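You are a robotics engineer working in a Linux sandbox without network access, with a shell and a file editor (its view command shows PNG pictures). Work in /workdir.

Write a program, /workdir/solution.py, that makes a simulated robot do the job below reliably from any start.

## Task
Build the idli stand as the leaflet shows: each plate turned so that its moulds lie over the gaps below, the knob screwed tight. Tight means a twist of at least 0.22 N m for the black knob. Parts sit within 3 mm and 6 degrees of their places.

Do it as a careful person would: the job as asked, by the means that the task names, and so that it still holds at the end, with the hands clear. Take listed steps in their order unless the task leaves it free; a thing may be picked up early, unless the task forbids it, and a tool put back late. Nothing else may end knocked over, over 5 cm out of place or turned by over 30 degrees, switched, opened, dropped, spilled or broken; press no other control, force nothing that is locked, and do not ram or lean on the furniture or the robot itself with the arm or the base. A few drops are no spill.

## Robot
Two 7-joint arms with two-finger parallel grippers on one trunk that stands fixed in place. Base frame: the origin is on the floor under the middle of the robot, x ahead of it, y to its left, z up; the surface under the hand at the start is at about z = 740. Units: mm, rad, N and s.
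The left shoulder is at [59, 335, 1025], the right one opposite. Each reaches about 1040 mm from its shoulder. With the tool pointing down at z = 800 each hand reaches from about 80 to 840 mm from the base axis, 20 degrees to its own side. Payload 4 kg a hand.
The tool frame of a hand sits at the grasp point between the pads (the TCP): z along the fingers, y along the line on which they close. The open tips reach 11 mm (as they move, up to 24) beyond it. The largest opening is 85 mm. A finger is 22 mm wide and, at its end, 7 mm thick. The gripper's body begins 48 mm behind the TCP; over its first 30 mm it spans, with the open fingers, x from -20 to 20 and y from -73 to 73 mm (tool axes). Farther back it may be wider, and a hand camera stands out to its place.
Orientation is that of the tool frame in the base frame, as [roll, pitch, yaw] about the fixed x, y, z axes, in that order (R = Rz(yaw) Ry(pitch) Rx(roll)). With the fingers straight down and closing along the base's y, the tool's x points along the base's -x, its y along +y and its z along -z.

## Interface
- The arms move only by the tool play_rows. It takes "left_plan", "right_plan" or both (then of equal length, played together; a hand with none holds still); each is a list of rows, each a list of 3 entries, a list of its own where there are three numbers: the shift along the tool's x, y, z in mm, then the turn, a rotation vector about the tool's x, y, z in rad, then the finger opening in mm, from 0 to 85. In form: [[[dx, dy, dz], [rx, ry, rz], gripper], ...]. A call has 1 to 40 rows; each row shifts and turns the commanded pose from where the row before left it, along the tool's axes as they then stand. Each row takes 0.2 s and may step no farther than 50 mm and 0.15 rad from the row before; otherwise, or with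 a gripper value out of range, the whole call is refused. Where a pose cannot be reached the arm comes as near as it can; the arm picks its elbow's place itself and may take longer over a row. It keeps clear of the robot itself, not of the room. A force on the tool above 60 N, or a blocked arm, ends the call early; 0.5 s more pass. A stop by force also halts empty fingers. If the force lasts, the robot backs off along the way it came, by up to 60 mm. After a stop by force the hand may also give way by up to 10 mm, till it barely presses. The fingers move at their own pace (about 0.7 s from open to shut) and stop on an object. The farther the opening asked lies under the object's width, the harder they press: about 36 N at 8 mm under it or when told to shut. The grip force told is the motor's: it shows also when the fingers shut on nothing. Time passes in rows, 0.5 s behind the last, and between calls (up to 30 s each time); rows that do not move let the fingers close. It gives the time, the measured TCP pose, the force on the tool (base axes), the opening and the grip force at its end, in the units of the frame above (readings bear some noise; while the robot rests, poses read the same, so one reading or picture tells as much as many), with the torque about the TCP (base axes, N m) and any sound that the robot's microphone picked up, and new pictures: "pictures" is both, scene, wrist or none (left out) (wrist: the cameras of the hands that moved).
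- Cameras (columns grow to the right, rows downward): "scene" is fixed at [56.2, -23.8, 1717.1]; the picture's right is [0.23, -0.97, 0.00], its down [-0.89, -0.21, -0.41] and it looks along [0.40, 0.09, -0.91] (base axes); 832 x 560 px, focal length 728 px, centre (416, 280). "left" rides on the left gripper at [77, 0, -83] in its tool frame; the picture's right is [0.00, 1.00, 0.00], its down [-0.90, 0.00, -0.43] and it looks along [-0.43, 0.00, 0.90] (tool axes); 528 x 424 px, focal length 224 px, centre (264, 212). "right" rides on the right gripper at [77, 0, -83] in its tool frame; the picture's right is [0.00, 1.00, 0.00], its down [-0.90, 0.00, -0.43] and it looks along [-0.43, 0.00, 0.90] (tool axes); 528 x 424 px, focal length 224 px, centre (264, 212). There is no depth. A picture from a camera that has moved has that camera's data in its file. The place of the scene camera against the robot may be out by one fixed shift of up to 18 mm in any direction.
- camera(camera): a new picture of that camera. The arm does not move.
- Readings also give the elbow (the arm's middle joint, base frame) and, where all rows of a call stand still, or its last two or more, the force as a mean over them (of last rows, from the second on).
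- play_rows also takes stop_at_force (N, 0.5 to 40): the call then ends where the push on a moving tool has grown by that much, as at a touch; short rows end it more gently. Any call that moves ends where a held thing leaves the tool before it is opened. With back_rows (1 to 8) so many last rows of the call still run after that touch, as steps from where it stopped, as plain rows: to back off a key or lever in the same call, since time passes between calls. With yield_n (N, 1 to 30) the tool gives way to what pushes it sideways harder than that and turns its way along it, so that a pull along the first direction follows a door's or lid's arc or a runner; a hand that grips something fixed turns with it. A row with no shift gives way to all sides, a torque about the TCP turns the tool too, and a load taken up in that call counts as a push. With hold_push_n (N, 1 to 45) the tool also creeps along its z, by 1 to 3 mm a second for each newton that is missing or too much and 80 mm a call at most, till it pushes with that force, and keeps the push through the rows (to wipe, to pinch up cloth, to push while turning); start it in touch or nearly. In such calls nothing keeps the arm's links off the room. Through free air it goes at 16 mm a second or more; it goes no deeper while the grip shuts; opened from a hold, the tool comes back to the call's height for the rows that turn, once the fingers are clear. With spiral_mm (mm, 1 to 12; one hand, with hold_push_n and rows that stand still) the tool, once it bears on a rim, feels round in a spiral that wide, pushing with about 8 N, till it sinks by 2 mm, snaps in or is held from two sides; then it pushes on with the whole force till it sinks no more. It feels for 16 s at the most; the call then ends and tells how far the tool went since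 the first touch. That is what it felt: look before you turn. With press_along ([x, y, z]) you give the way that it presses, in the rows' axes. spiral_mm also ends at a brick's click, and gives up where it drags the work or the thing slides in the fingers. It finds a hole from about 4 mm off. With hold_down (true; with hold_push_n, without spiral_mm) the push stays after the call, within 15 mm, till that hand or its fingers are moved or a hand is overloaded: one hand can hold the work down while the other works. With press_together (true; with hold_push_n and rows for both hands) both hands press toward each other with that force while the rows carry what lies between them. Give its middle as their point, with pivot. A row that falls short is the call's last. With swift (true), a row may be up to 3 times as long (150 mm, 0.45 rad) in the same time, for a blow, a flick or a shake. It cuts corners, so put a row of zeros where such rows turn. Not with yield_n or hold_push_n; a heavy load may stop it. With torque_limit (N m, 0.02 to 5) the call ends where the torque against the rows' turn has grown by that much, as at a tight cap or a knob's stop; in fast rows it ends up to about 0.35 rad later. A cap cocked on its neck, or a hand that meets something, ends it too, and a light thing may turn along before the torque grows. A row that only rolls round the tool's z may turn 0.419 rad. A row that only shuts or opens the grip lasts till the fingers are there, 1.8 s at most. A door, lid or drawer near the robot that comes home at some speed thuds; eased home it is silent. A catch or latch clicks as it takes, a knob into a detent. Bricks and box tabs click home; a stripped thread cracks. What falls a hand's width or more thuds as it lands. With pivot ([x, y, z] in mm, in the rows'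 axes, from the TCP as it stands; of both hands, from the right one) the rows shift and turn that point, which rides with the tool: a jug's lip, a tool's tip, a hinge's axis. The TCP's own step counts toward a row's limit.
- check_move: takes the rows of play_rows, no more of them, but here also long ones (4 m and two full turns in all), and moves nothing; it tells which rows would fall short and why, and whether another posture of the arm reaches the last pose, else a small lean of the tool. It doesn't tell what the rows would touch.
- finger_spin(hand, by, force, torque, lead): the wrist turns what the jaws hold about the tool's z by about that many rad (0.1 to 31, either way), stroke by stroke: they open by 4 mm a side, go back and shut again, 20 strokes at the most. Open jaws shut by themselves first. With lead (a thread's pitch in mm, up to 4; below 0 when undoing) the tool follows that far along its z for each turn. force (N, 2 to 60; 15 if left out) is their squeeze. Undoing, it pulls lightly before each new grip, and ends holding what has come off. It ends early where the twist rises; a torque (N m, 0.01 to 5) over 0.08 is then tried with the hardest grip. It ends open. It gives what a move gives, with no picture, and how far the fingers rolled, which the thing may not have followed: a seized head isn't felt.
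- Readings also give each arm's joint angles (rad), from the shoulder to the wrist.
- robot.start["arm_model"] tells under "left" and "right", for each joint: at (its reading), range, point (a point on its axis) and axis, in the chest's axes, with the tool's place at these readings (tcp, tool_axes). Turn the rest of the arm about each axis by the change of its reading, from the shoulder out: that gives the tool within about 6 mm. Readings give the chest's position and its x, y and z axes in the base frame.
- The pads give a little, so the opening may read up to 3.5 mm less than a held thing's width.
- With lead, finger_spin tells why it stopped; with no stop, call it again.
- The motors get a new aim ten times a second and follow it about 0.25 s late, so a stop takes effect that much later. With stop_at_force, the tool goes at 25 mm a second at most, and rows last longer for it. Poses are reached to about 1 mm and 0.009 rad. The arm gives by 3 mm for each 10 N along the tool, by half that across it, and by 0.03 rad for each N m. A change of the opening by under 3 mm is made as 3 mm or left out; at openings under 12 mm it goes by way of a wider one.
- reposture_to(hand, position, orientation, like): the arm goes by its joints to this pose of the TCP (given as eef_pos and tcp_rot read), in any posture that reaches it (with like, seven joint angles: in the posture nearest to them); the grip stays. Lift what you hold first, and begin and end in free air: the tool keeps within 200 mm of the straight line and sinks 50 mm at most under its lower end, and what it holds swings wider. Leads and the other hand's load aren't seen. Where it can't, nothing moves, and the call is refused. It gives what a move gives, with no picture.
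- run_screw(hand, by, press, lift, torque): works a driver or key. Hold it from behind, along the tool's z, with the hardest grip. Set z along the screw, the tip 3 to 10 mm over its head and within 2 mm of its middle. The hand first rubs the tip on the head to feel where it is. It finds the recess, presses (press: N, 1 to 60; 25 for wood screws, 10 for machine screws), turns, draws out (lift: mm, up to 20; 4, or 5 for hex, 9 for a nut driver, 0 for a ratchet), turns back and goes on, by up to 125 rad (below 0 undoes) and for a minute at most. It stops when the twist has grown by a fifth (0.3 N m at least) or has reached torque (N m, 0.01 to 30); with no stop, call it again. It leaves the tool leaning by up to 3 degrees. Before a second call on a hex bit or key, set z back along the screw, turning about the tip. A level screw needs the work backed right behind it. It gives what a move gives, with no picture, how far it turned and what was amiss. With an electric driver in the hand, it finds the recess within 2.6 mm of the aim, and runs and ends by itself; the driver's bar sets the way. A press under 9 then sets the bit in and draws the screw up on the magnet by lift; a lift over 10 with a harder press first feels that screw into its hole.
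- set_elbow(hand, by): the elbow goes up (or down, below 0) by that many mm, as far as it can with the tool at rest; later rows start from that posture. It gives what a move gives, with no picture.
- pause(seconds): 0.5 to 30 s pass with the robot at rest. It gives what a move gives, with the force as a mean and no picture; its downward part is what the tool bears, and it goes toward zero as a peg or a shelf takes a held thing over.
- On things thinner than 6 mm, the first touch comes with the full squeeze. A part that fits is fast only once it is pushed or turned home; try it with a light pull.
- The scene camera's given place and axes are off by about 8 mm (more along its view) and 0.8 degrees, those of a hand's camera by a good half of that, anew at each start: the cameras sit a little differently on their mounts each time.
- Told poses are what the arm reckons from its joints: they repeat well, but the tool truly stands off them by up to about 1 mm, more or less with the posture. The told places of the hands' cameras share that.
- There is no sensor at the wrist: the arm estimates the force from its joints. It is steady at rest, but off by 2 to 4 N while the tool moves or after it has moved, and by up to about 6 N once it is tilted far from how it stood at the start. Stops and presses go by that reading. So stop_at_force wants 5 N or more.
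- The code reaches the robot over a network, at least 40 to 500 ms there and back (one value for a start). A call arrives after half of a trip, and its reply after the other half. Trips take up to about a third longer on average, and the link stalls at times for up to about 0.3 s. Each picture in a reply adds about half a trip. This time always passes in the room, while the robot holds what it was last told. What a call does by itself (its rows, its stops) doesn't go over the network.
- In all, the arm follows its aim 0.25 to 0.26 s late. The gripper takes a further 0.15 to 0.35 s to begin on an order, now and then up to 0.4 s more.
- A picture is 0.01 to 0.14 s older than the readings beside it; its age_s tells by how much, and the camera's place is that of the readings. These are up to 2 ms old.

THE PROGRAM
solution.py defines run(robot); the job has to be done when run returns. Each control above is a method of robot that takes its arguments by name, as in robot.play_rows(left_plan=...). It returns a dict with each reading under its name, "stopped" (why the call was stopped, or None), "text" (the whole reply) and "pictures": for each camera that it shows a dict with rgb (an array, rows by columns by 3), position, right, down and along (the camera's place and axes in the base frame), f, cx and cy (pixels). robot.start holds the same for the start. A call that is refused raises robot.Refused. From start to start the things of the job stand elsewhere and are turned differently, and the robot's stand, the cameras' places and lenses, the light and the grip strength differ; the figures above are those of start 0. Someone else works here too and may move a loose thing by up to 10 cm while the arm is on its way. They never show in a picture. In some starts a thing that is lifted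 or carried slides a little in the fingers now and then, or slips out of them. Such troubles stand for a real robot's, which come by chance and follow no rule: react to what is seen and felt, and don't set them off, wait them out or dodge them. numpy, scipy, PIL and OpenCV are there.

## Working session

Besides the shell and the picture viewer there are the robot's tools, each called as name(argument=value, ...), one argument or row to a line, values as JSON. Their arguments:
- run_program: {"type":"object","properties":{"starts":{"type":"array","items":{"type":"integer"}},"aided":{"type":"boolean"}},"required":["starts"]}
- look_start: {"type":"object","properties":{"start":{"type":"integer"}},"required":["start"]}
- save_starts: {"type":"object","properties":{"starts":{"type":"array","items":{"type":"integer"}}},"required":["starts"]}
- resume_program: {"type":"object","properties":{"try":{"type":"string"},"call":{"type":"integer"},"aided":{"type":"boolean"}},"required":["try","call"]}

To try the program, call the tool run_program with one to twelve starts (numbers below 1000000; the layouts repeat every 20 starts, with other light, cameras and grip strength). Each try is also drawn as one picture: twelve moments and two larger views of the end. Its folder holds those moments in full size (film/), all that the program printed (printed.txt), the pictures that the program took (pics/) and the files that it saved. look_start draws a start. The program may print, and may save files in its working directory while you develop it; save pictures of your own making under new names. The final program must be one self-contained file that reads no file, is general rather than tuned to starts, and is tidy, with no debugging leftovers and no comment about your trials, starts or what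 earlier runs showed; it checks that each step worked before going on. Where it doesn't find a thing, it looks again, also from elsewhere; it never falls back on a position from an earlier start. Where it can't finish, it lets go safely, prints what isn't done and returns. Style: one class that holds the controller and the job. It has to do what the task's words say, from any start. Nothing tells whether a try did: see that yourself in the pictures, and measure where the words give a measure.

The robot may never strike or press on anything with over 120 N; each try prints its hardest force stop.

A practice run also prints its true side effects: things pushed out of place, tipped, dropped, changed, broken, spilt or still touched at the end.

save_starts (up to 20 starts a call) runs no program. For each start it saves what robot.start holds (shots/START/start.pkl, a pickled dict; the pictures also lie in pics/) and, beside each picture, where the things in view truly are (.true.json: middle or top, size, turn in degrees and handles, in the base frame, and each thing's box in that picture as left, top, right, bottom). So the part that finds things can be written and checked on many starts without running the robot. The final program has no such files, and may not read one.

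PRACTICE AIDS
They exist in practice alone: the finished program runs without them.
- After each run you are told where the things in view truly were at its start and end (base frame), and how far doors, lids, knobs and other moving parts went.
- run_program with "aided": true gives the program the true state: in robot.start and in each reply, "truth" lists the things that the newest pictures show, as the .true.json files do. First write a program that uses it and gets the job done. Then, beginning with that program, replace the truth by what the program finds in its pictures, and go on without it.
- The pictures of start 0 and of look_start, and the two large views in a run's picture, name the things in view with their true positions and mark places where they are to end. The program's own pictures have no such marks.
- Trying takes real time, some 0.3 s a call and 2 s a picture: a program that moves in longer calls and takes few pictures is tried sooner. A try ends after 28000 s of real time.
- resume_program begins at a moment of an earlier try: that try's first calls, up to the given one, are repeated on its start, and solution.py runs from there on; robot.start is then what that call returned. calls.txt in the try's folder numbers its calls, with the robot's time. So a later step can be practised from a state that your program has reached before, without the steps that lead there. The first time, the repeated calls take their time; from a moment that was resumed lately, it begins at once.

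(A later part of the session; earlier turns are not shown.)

View /workdir/dev/sc0.png

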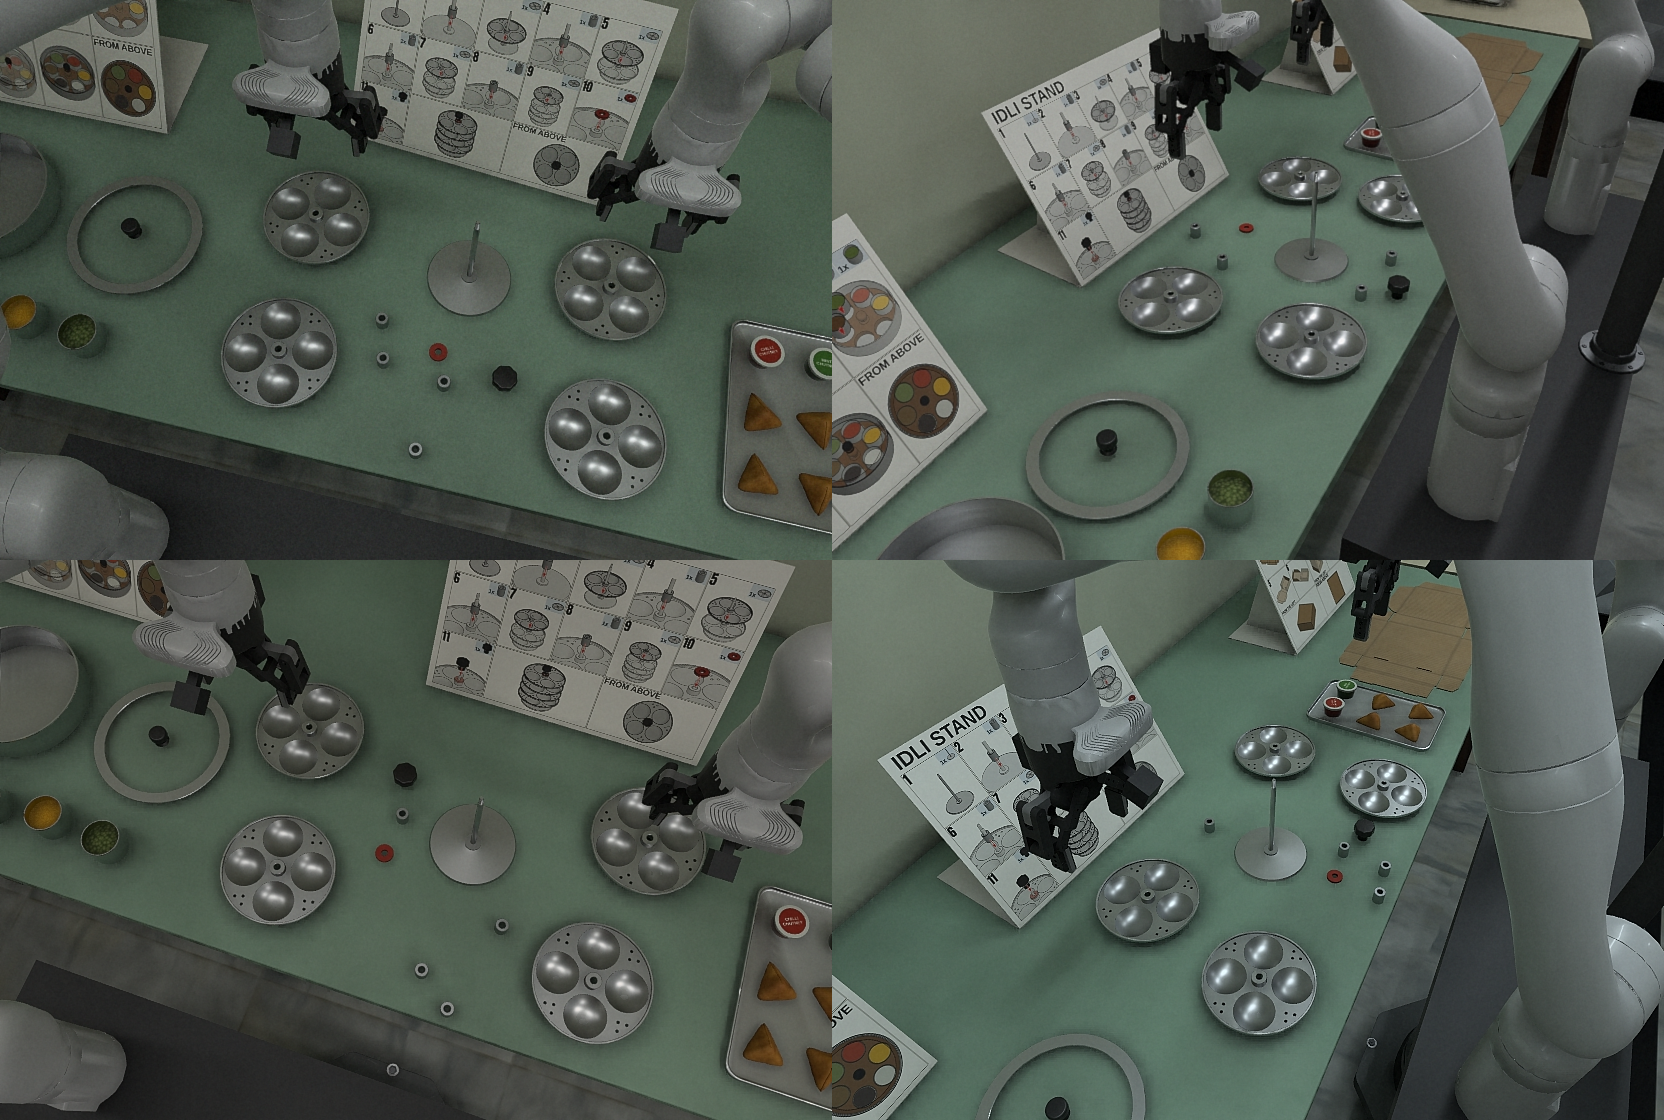

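View /workdir/dev/sc1.png

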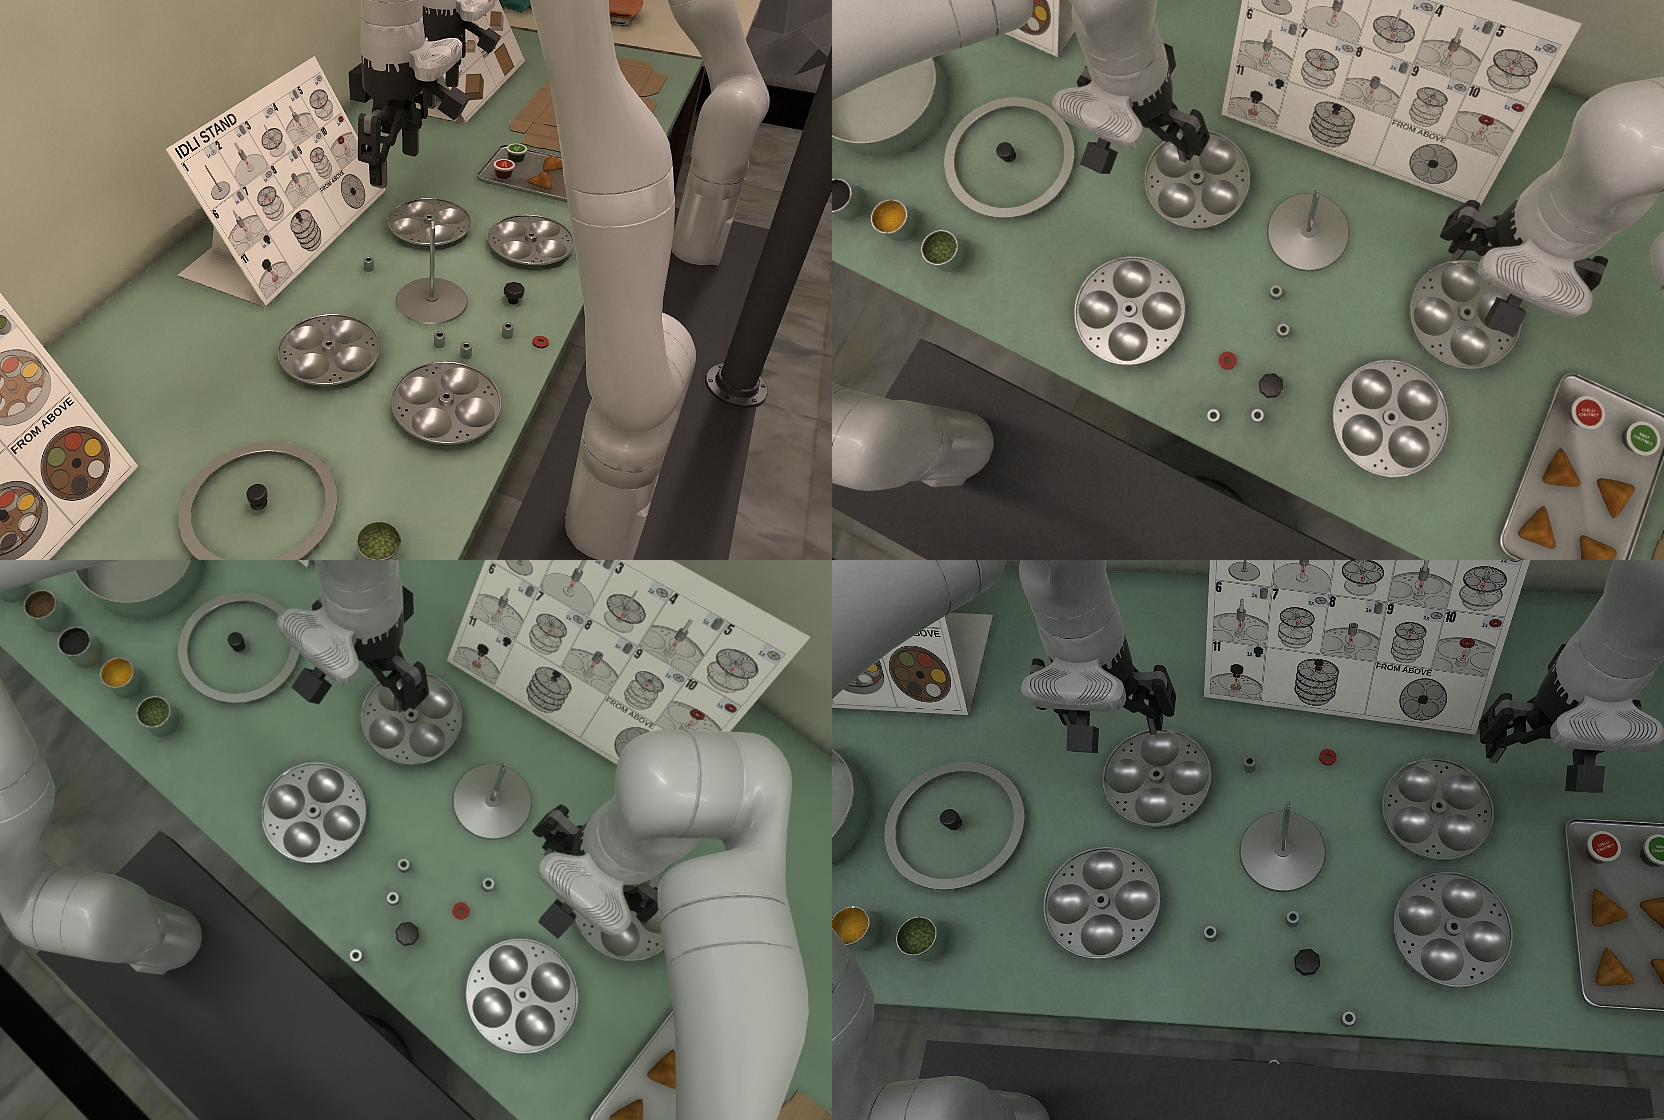

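View /workdir/dev/sc2.png

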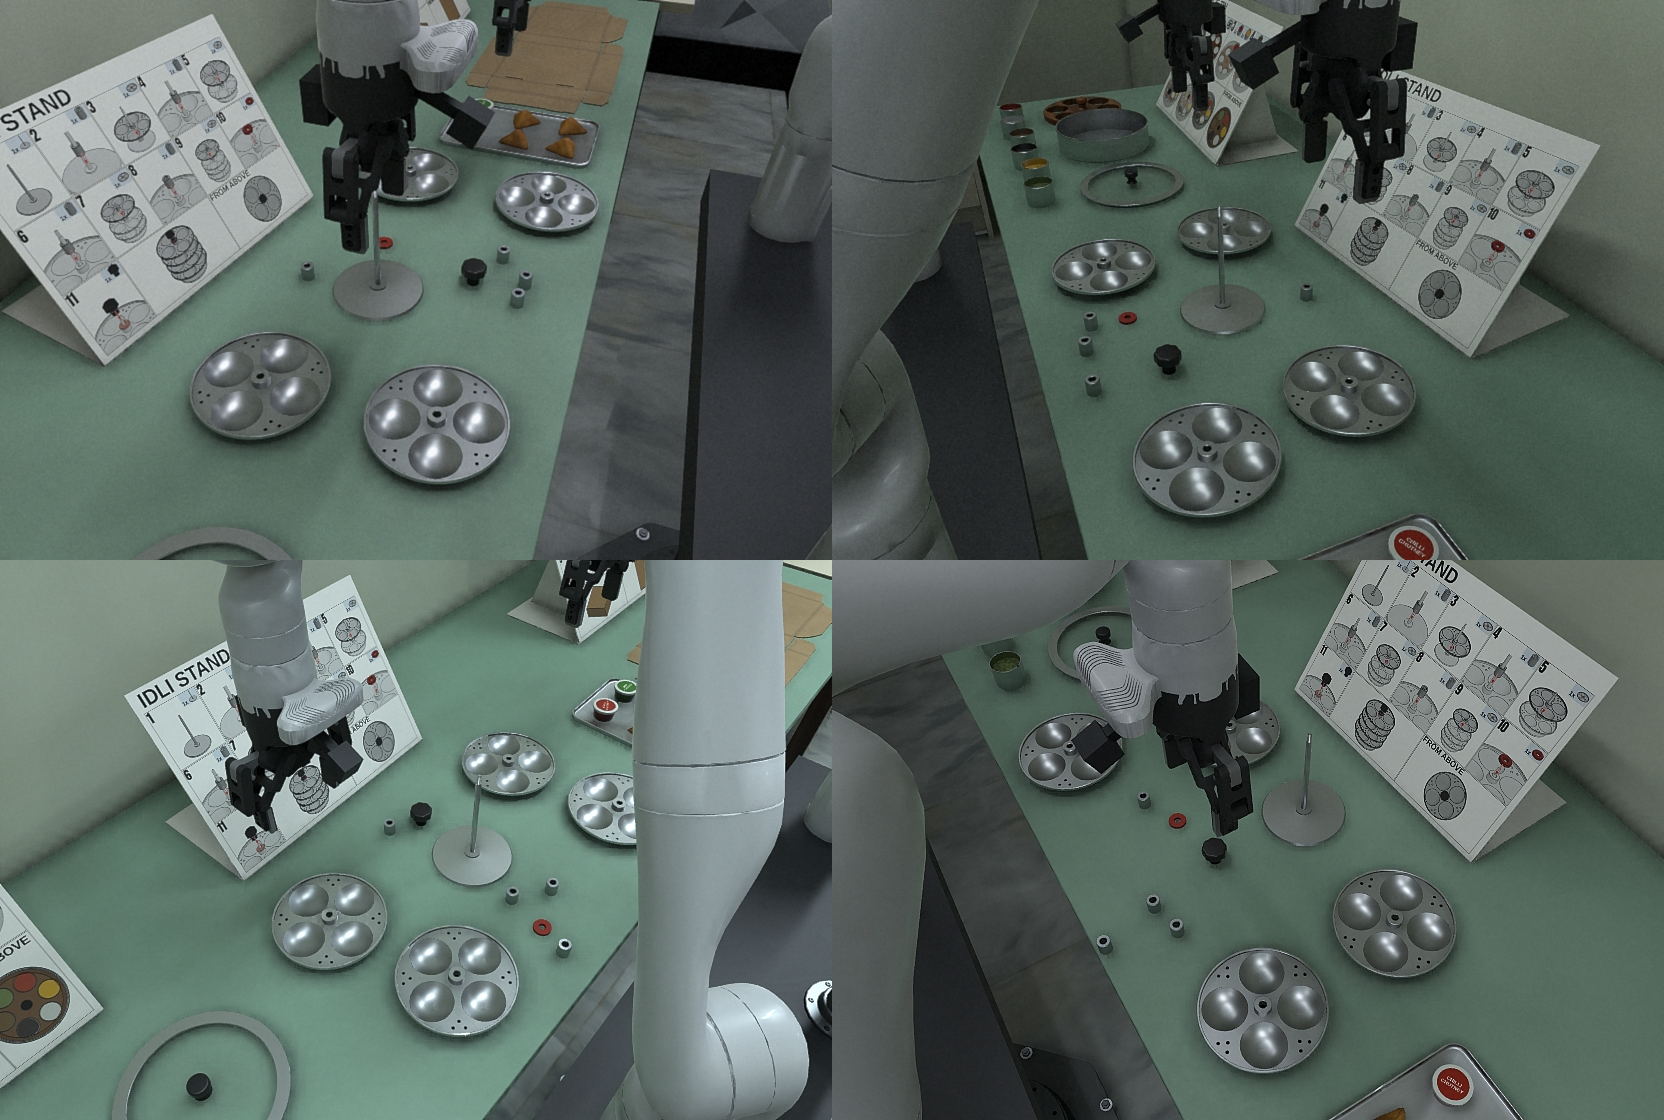

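```bash
cd /workdir; cat > dev/b.py <<'E'
import json,pickle,numpy as np
for s in range(20):
    t=json.load(open(f'shots/{s}/pics/000_scene.true.json'))['things']
    st=pickle.load(open(f'shots/{s}/start.pkl','rb'))
    g=lambda n:[ (int(x['centre'][0]),int(x['centre'][1])) for x in t if x['name']==n]
    print(s,'foot',g('idli stand foot'),'pl',g('idli plate'),'sl',g('spacer sleeve'),'w',g('red washer'),'k',g('black knob'),'leaf',g('leaflet'), set(x['foot_top_z'][0] for x in t),'cam',st['pictures']['scene']['position'].astype(int))
    print('     ',set((x['name'],tuple(x['size'])) for x in t if x['name'] in('idli stand foot','idli plate','spacer sleeve','red washer','black knob')) if s in(0,7,13) else '', [x['name'] for x in t if x['name'] not in('idli stand foot','idli plate','spacer sleeve','red washer','black knob','samosa','leaflet','chilli chutney','steel tray')])
E
python3 dev/b.py
```

```text
0 foot [(509, -12)] pl [(333, 221), (316, -232), (550, 231), (532, -213)] sl [(341, -10), (354, 79), (410, 94), (243, 7)] w [(386, 7)] k [(362, -89)] leaf [(787, 8)] {744.0, 740.0} cam [  56  -23 1717]
      {('spacer sleeve', (18.0, 18.0, 22.0)), ('red washer', (26.0, 26.0, 5.0)), ('idli stand foot', (124.0, 124.0, 167.0)), ('black knob', (34.0, 34.0, 31.0)), ('idli plate', (160.0, 160.0, 25.0))} []
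1 foot [(416, -2)] pl [(327, 192), (344, -240), (556, 209), (541, -217)] sl [(306, 53), (537, 85), (624, 28), (297, -56)] w [(557, -32)] k [(258, 21)] leaf [(786, 25)] {744.0, 740.0} cam [   6  964 1506]
       []
2 foot [(508, -45)] pl [(383, 199), (370, -251), (598, 236), (588, -276)] sl [(312, -34), (404, -117), (514, 62), (275, -81)] w [(455, 69)] k [(570, 78)] leaf [] {744.0, 740.0} cam [ 146  -88 1763]
       ['mint chutney']
3 foot [(475, 96)] pl [(383, 326), (355, -138), (599, 277), (581, -145)] sl [(365, 41), (282, 106), (594, 94), (291, 49)] w [(359, 94)] k [(349, -11)] leaf [] {744.0, 740.0} cam [ 205  703 1499]
       ['spice tin lid']
4 foot [(441, 17)] pl [(319, 229), (344, -213), (530, 207), (540, -186)] sl [(294, 43), (582, -17), (336, 115), (384, 110)] w [(239, 36)] k [(315, -43)] leaf [(778, -57)] {744.0, 740.0} cam [  32  937 1602]
       []
5 foot [(557, 25)] pl [(333, 205), (357, -192), (556, 211), (540, -231)] sl [(251, 29), (278, -26), (449, 27), (403, -6)] w [(330, 47)] k [(323, -25)] leaf [(783, 26)] {744.0, 740.0} cam [ 221  -43 1773]
       ['spice tin lid', 'fennel cup']
6 foot [(537, 108)] pl [(340, 300), (339, -111), (556, 292), (540, -146)] sl [(321, 120), (430, 28), (223, 104), (369, 141)] w [(375, 33)] k [(295, 69)] leaf [(793, 121)] {744.0, 740.0} cam [ 233   -5 1761]
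       []
7 foot [(455, 15)] pl [(359, 259), (353, -219), (555, 205), (530, -205)] sl [(586, 70), (353, -3), (223, -81), (325, 107)] w [(610, -46)] k [(292, -24)] leaf [] {744.0, 740.0} cam [  85   24 1720]
      {('spacer sleeve', (18.0, 18.0, 22.0)), ('red washer', (26.0, 26.0, 5.0)), ('idli stand foot', (124.0, 124.0, 167.0)), ('black knob', (34.0, 34.0, 31.0)), ('idli plate', (160.0, 160.0, 25.0))} ['mint chutney']
8 foot [(583, 14)] pl [(438, 208), (407, -256), (646, 223), (634, -259)] sl [(397, -60), (399, -20), (439, -104), (684, 21)] w [(612, -84)] k [(466, -45)] leaf [] {744.0, 740.0} cam [ 301  677 1369]
       []
9 foot [(473, 28)] pl [(340, 194), (351, -238), (554, 226), (545, -206)] sl [(289, 60), (271, 8), (596, 4), (263, -73)] w [(341, 59)] k [(360, -71)] leaf [(797, 9)] {744.0, 740.0} cam [ 186 -729 1321]
       ['spice tin lid']
10 foot [(455, 100)] pl [(336, 286), (334, -126), (526, 330), (531, -97)] sl [(326, 78), (584, 146), (360, 128), (256, 155)] w [(300, 140)] k [(560, 98)] leaf [(781, 156)] {744.0, 740.0} cam [  86  627 1507]
       ['spice tin lid']
11 foot [(660, -6)] pl [(412, 273), (448, -240), (645, 185), (656, -226)] sl [(318, -61), (409, -87), (400, -39), (466, 128)] w [(493, 75)] k [(508, -11)] leaf [] {744.0, 740.0} cam [ 266 -530 1608]
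       ['fennel cup', 'spice tin lid']
12 foot [(393, -117)] pl [(334, 171), (329, -375), (525, 88), (517, -314)] sl [(275, 11), (397, 21), (260, -190), (355, -253)] w [(326, 2)] k [(260, -107)] leaf [] {744.0, 740.0} cam [ -90  326 1477]
       ['mint chutney']
13 foot [(441, 25)] pl [(322, 234), (341, -188), (540, 188), (543, -193)] sl [(283, -13), (289, 101), (242, -7), (474, -66)] w [(589, -38)] k [(342, -42)] leaf [(778, -87)] {744.0, 740.0} cam [  87   94 2065]
      {('spacer sleeve', (18.0, 18.0, 22.0)), ('red washer', (26.0, 26.0, 5.0)), ('idli stand foot', (124.0, 124.0, 167.0)), ('black knob', (34.0, 34.0, 31.0)), ('idli plate', (160.0, 160.0, 25.0))} ['spice tin lid']
14 foot [(503, 100)] pl [(346, 324), (393, -142), (537, 287), (586, -178)] sl [(635, 175), (298, 152), (366, 184), (497, -2)] w [(307, -2)] k [(660, 59)] leaf [(823, 1)] {744.0, 740.0} cam [  12  702 1399]
       ['spice tin lid', 'fennel cup']
15 foot [(548, -26)] pl [(392, 225), (406, -266), (593, 188), (591, -252)] sl [(389, -91), (340, 106), (443, -40), (349, -70)] w [(351, -11)] k [(662, -81)] leaf [] {744.0, 740.0} cam [ 271  561 1550]
       ['mint chutney']
16 foot [(507, 69)] pl [(404, 248), (404, -136), (640, 262), (598, -184)] sl [(288, 215), (619, 75), (297, 63), (392, 44)] w [(342, 91)] k [(289, 171)] leaf [] {744.0, 740.0} cam [ 119  726 1341]
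       ['mint chutney']
17 foot [(613, -67)] pl [(372, 122), (346, -347), (583, 146), (567, -372)] sl [(514, -138), (425, -144), (562, -251), (516, -190)] w [(352, -111)] k [(634, -191)] leaf [(833, -188)] {744.0, 740.0} cam [ 128 -787 1359]
       []
18 foot [(621, -70)] pl [(428, 263), (427, -211), (656, 274), (610, -238)] sl [(598, 60), (524, 86), (344, -51), (712, 49)] w [(609, 111)] k [(406, -37)] leaf [] {744.0, 740.0} cam [ 463 -591 1499]
       []
19 foot [(455, 0)] pl [(329, 270), (334, -198), (522, 212), (550, -200)] sl [(585, -4), (353, -50), (322, 103), (574, 98)] w [(265, -48)] k [(354, 31)] leaf [(789, -52)] {744.0, 740.0} cam [ 252 1047 1542]
       ['spice tin lid', 'fennel cup']
```

```bash
cd /workdir; cat > solution.py <<'E'
import numpy as np, pickle
from scipy.spatial.transform import Rotation as Rot
def R_of(rpy): return Rot.from_euler('xyz',rpy).as_matrix()
def down(yaw=0,pitch=0):
    return Rot.from_euler('z',yaw).as_matrix()@Rot.from_euler('y',pitch).as_matrix()@np.diag([-1.,1,-1])
class J:
    def __init__(s,robot):
        s.r=robot; s.st=robot.start; s.log=[]
    def pose(s,h): return np.array(s.st[h+'_eef_pos']),R_of(s.st[h+'_tcp_rot'])
    def go(s,h,p,R,g=85,pic=None,**k):
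        p0,R0=s.pose(h); p=np.array(p,float)
        rv=Rot.from_matrix(R0.T@R).as_rotvec()
        n=int(max(np.linalg.norm(p-p0)/45,np.linalg.norm(rv)/0.14))+1
        rows=[];Rc=R0
        for i in range(n):
            rows.append([list(Rc.T@(p-p0)/n),list(rv/n),g]); Rc=Rc@Rot.from_rotvec(rv/n).as_matrix()
        s.st=s.r.play_rows(**{h+'_plan':rows},**k)
        print(s.st['text'])
        if pic:
            c=s.r.camera(camera=h); s.log.append((pic,c)); print(c['text'])
def run(robot):
    j=J(robot)
    print(robot.start.keys())
    j.go('left',[560,100,1000],down(0,-0.5),pic='leaf0')
    j.go('left',[640,90,930],down(0,-0.7),pic='leaf1')
    j.go('left',[670,110,900],down(0,-0.6),pic='leaf2')
    j.go('left',[670,0,900],down(0,-0.6),pic='leaf3')
    j.go('left',[670,0,990],down(0,-0.6),pic='leaf4')
    j.go('left',[670,110,990],down(0,-0.6),pic='leaf5')
    j.go('left',[550,231,900],down(0,0),pic='pl')
    j.go('left',[550,231,800],down(0,0),pic='pl')
    j.go('left',[333,221,800],down(0,0),pic='pl')
    j.go('left',[354,79,800],down(0,0),pic='sl')
    j.go('left',[354,79,950],down(0,0),pic='sl')
    j.go('left',[509,-12,950],down(0,0),pic='foot')
    j.go('left',[450,100,950],down(0,0))
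    j.go('left',[400,250,1000],down(0,0))
    j.go('right',[362,-89,820],down(0,0),pic='knob')
    j.go('right',[362,-89,850],down(0,-0.7),pic='knob')
    j.go('right',[440,-89,830],down(0,-0.8),pic='knob')
    pickle.dump(j.log,open('log.pkl','wb'))
E
```

```text
(no output)
```

run_program(
  starts=[0],
)

```text
start 0: the program ran to its end; ended at 31 s after 32 calls; force stops 0; side effects: none; picture: runs/002_start0/film.png
truly, at the start (base frame, mm): idli stand foot middle [509.0, -12.0, 823.0], turned -93.0 degrees; spacer sleeve middle [341.0, -10.0, 751.0], turned 113.0 degrees; idli plate middle [333.0, 221.0, 752.0], turned 105.0 degrees; spacer sleeve middle [354.0, 79.0, 751.0], turned 94.0 degrees; idli plate middle [316.0, -232.0, 752.0], turned -91.0 degrees; spacer sleeve middle [410.0, 94.0, 751.0], turned -153.0 degrees; idli plate middle [550.0, 231.0, 752.0], turned 74.0 degrees; spacer sleeve middle [243.0, 7.0, 751.0], turned -111.0 degrees; idli plate middle [532.0, -213.0, 752.0], turned 132.0 degrees; red washer middle [386.0, 7.0, 742.0], turned -23.0 degrees; black knob middle [362.0, -89.0, 755.0], turned 169.0 degrees; chilli chutney middle [480.0, -431.0, 757.0], turned -65.0 degrees; samosa middle [400.0, -430.0, 757.0], turned 21.0 degrees; leaflet middle [787.0, 8.0, 873.0], turned -96.0 degrees; steel tray middle [395.0, -470.0, 745.0], turned 90.0 degrees; samosa middle [315.0, -431.0, 757.0], turned 7.0 degrees
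truly, at the end (base frame, mm): idli stand foot middle [509.0, -12.0, 823.0], turned -93.0 degrees; spacer sleeve middle [341.0, -10.0, 751.0], turned 113.0 degrees; idli plate middle [333.0, 221.0, 752.0], turned 105.0 degrees; spacer sleeve middle [354.0, 79.0, 751.0], turned 94.0 degrees; idli plate middle [316.0, -232.0, 752.0], turned -91.0 degrees; spacer sleeve middle [410.0, 94.0, 751.0], turned -153.0 degrees; idli plate middle [550.0, 231.0, 752.0], turned 74.0 degrees; spacer sleeve middle [243.0, 7.0, 751.0], turned -111.0 degrees; idli plate middle [532.0, -213.0, 752.0], turned 132.0 degrees; red washer middle [386.0, 7.0, 742.0], turned -23.0 degrees; black knob middle [362.0, -89.0, 755.0], turned 169.0 degrees; leaflet middle [787.0, 8.0, 873.0], turned -96.0 degrees; spice tin lid middle [465.0, 490.0, 756.0], turned 90.0 degrees; fennel cup middle [290.0, 490.0, 761.0], turned 170.0 degrees; steel tray middle [395.0, -470.0, 745.0], turned 90.0 degrees; turmeric cup middle [298.0, 582.0, 761.0], turned 130.0 degrees
eft joints allow a turn about the tool's z of: [1.396, -5.934]
chest position: [-0.1, 0.1, 1024.7]
chest axes: [[1.0, 0.0001, -0.0001], [-0.0001, 1.0, 0.0], [0.0001, 0.0, 1.0]]
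clock: 26.6
left_eef_pos: [401.5, 249.2, 1000.1]
left_tcp_rot: [3.138, -0.005, 3.136]
left_ft_force: [-1.9, 0.7, 1.1]
left_ft_torque: [-0.05, -0.27, -0.14]
left_finger_gap: 85.3
left_grasp_force: 0.1
left_joint angles: [-0.408, 0.236, -0.777, 1.82, 0.182, 1.162, 2.719]
left_elbow: [143.1, 374.2, 1435.0]
right_eef_pos: [362.3, -89.4, 820.0]
right_tcp_rot: [3.142, -0.002, -3.141]
right_ft_force: [1.9, 3.0, -0.5]
right_ft_torque: [-0.5, 0.23, 0.2]
right_finger_gap: 85.3
right_grasp_force: 0.1
right_joint angles: [0.183, 0.644, -0.696, 2.004, 0.625, 0.717, 1.871]
right_elbow: [306.1, -290.9, 1363.9]
right joints allow a turn about the tool's z of: [6.283, -1.745]
chest position: [-0.1, 0.1, 1024.7]
chest axes: [[1.0, 0.0, 0.0], [0.0, 1.0, 0.0], [0.0, 0.0, 1.0]]
taken
clock: 29.2
left_eef_pos: [401.5, 249.2, 1000.1]
left_tcp_rot: [3.138, -0.004, 3.135]
left_ft_force: [-1.1, 1.7, 0.7]
left_ft_torque: [-0.34, -0.08, 0.1]
left_finger_gap: 85.3
left_grasp_force: 0.1
left_joint angles: [-0.407, 0.236, -0.777, 1.82, 0.182, 1.162, 2.719]
left_elbow: [143.1, 374.2, 1435.0]
right_eef_pos: [361.6, -88.2, 850.0]
right_tcp_rot: [3.137, 0.7, 3.135]
right_ft_force: [-1.4, 0.9, -1.8]
right_ft_torque: [-0.19, -0.41, 0.06]
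right_finger_gap: 85.3
right_grasp_force: 0.0
right_joint angles: [1.012, 0.51, -0.201, 2.44, 1.716, 0.744, 0.323]
right_elbow: [173.1, -160.1, 1392.9]
right joints allow a turn about the tool's z of: [3.316, -2.793]
chest position: [-0.1, 0.1, 1024.7]
chest axes: [[1.0, 0.0, 0.0], [0.0, 1.0, 0.0], [0.0, 0.0, 1.0]]
taken
clock: 30.5
left_eef_pos: [401.5, 249.1, 1000.2]
left_tcp_rot: [3.138, -0.004, 3.135]
left_ft_force: [-0.8, 1.5, 0.8]
left_ft_torque: [-0.42, 0.03, -0.03]
left_finger_gap: 85.3
left_grasp_force: 0.0
left_joint angles: [-0.408, 0.234, -0.777, 1.822, 0.182, 1.162, 2.719]
left_elbow: [143.1, 374.2, 1435.0]
right_eef_pos: [440.8, -89.7, 829.9]
right_tcp_rot: [-3.131, 0.805, -3.135]
right_ft_force: [-1.4, -1.3, -0.7]
right_ft_torque: [-0.05, -0.24, 0.19]
right_finger_gap: 85.3
right_grasp_force: 0.0
right_joint angles: [0.888, 0.668, -0.136, 2.377, 2.021, 0.829, 0.188]
right_elbow: [228.0, -132.1, 1356.0]
right joints allow a turn about the tool's z of: [3.491, -4.014]
chest position: [-0.1, 0.1, 1024.7]
chest axes: [[1.0, 0.0, 0.0], [0.0, 1.0, 0.0], [0.0, 0.0, 1.0]]
taken
```

```bash
cd /workdir; ls runs/002_start0 runs/002_start0/*/; head -50 runs/002_start0/printed.txt; cat runs/002_start0/calls.txt | head -20; cat > dev/m.py <<'E'
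import sys
from PIL import Image
def mont(files,out,cols=2,scale=1.5,crop=None):
    ims=[Image.open(f).convert('RGB') for f in files]
    if crop: ims=[i.crop(crop) for i in ims]
    ims=[i.resize((int(i.width*scale),int(i.height*scale)),Image.BICUBIC) for i in ims]
    w=max(i.width for i in ims);h=max(i.height for i in ims)
    rows=(len(ims)+cols-1)//cols
    im=Image.new('RGB',(w*cols,h*rows))
    for k,i in enumerate(ims): im.paste(i,((k%cols)*w,(k//cols)*h))
    im.save(out)
if __name__=='__main__':
    mont(sys.argv[4:],sys.argv[1],int(sys.argv[2]),float(sys.argv[3]))
E
```

```text
runs/002_start0:
calls.txt
film
film.png
log.pkl
pics
printed.txt
solution.py

runs/002_start0/film/:
00_0s.png
01_6s.png
02_6s.png
03_11s.png
04_11s.png
05_17s.png
06_17s.png
07_23s.png
08_23s.png
09_29s.png
10_29s.png
11_31s.png

runs/002_start0/pics/:
000_left.json
000_left.png
000_right.json
000_right.png
000_scene.json
000_scene.png
002_left.json
002_left.png
004_left.json
004_left.png
006_left.json
006_left.png
009_left.json
009_left.png
011_left.json
011_left.png
013_left.json
013_left.png
015_left.json
015_left.png
018_left.json
018_left.png
020_left.json
020_left.png
023_left.json
023_left.png
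025_left.json
025_left.png
027_left.json
027_left.png
032_right.json
032_right.png
035_right.json
035_right.png
037_right.json
037_right.png
dict_keys(['stopped', 'text', 'clock', 'left_eef_pos', 'left_tcp_rot', 'left_ft_force', 'left_ft_torque', 'left_finger_gap', 'left_grasp_force', 'left_joint angles', 'left_elbow', 'right_eef_pos', 'right_tcp_rot', 'right_ft_force', 'right_ft_torque', 'right_finger_gap', 'right_grasp_force', 'right_joint angles', 'right_elbow', 'chest position', 'chest axes', 'pictures', 'arm_model'])
clock: 1.4
left_eef_pos: [560.0, 99.6, 1000.2]
left_tcp_rot: [3.138, 0.501, -3.142]
left_ft_force: [-2.6, 0.0, 0.8]
left_ft_torque: [-0.19, -0.05, -0.05]
left_finger_gap: 85.3
left_grasp_force: 0.0
left_joint angles: [0.182, 0.408, -0.559, 1.698, 0.742, 0.812, 2.033]
left_elbow: [222.9, 307.1, 1411.8]
right_eef_pos: [506.1, -196.8, 995.9]
right_tcp_rot: [3.14, -0.002, -3.14]
right_ft_force: [-0.6, -0.1, -0.6]
right_ft_torque: [-0.04, -0.12, 0.08]
right_finger_gap: 85.3
right_grasp_force: 0.0
right_joint angles: [-0.237, 0.557, -0.86, 1.473, 0.424, 1.307, 2.484]
right_elbow: [269.9, -389.0, 1384.9]
left joints allow a turn about the tool's z of: [1.222, -6.283]
chest position: [-0.1, 0.1, 1024.7]
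chest axes: [[1.0, 0.0, 0.0], [0.0, 1.0, 0.0], [0.0, 0.0, 1.0]]
taken
clock: 3.2
left_eef_pos: [640.4, 90.0, 929.3]
left_tcp_rot: [-3.133, 0.7, -3.136]
left_ft_force: [-2.6, -1.2, -0.1]
left_ft_torque: [-0.09, -0.3, 0.06]
left_finger_gap: 85.3
left_grasp_force: 0.1
left_joint angles: [0.435, 0.565, -0.18, 1.77, 1.211, 0.469, 1.557]
left_elbow: [266.1, 241.2, 1381.2]
right_eef_pos: [506.1, -196.9, 995.9]
right_tcp_rot: [3.138, -0.002, -3.14]
right_ft_force: [-0.7, 0.8, -0.9]
right_ft_torque: [-0.17, -0.14, 0.03]
right_finger_gap: 85.3
right_grasp_force: 0.0
right_joint angles: [-0.239, 0.555, -0.86, 1.475, 0.424, 1.307, 2.484]
right_elbow: [269.9, -389.0, 1384.9]
left joints allow a turn about the tool's z of: [1.571, -6.283]
chest position: [-0.1, 0.1, 1024.7]
chest axes: [[1.0, 0.0, 0.0], [0.0, 1.0, 0.0], [0.0, 0.0, 1.0]]
taken
clock: 4.4
left_eef_pos: [669.3, 109.0, 900.7]
left_tcp_rot: [3.138, 0.602, 3.14]
left_ft_force: [-2.2, -0.7, 0.8]
left_ft_torque: [0.01, 0.01, -0.02]
left_finger_gap: 85.3
left_grasp_force: 0.1
1 1.4 s play_rows
2 1.6 s camera
3 3.2 s play_rows
4 3.3 s camera
5 4.4 s play_rows
6 4.6 s camera
7 5.9 s play_rows
8 6.1 s camera
9 7.4 s play_rows
10 7.6 s camera
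11 8.9 s play_rows
12 9.1 s camera
13 10.9 s play_rows
14 11.1 s camera
15 12.4 s play_rows
16 12.5 s camera
17 15.0 s play_rows
18 15.2 s camera
19 17.4 s play_rows
20 17.6 s camera
```

```bash
cd /workdir; P=runs/002_start0/pics; python3 dev/m.py dev/o1.png 2 1.6 $P/004_left.png $P/006_left.png $P/011_left.png $P/013_left.png;  python3 dev/m.py dev/o2.png 3 1.2 $P/015_left.png $P/018_left.png $P/020_left.png $P/023_left.png $P/025_left.png $P/027_left.png $P/032_right.png $P/035_right.png $P/037_right.png
```

```text
(no output)
```

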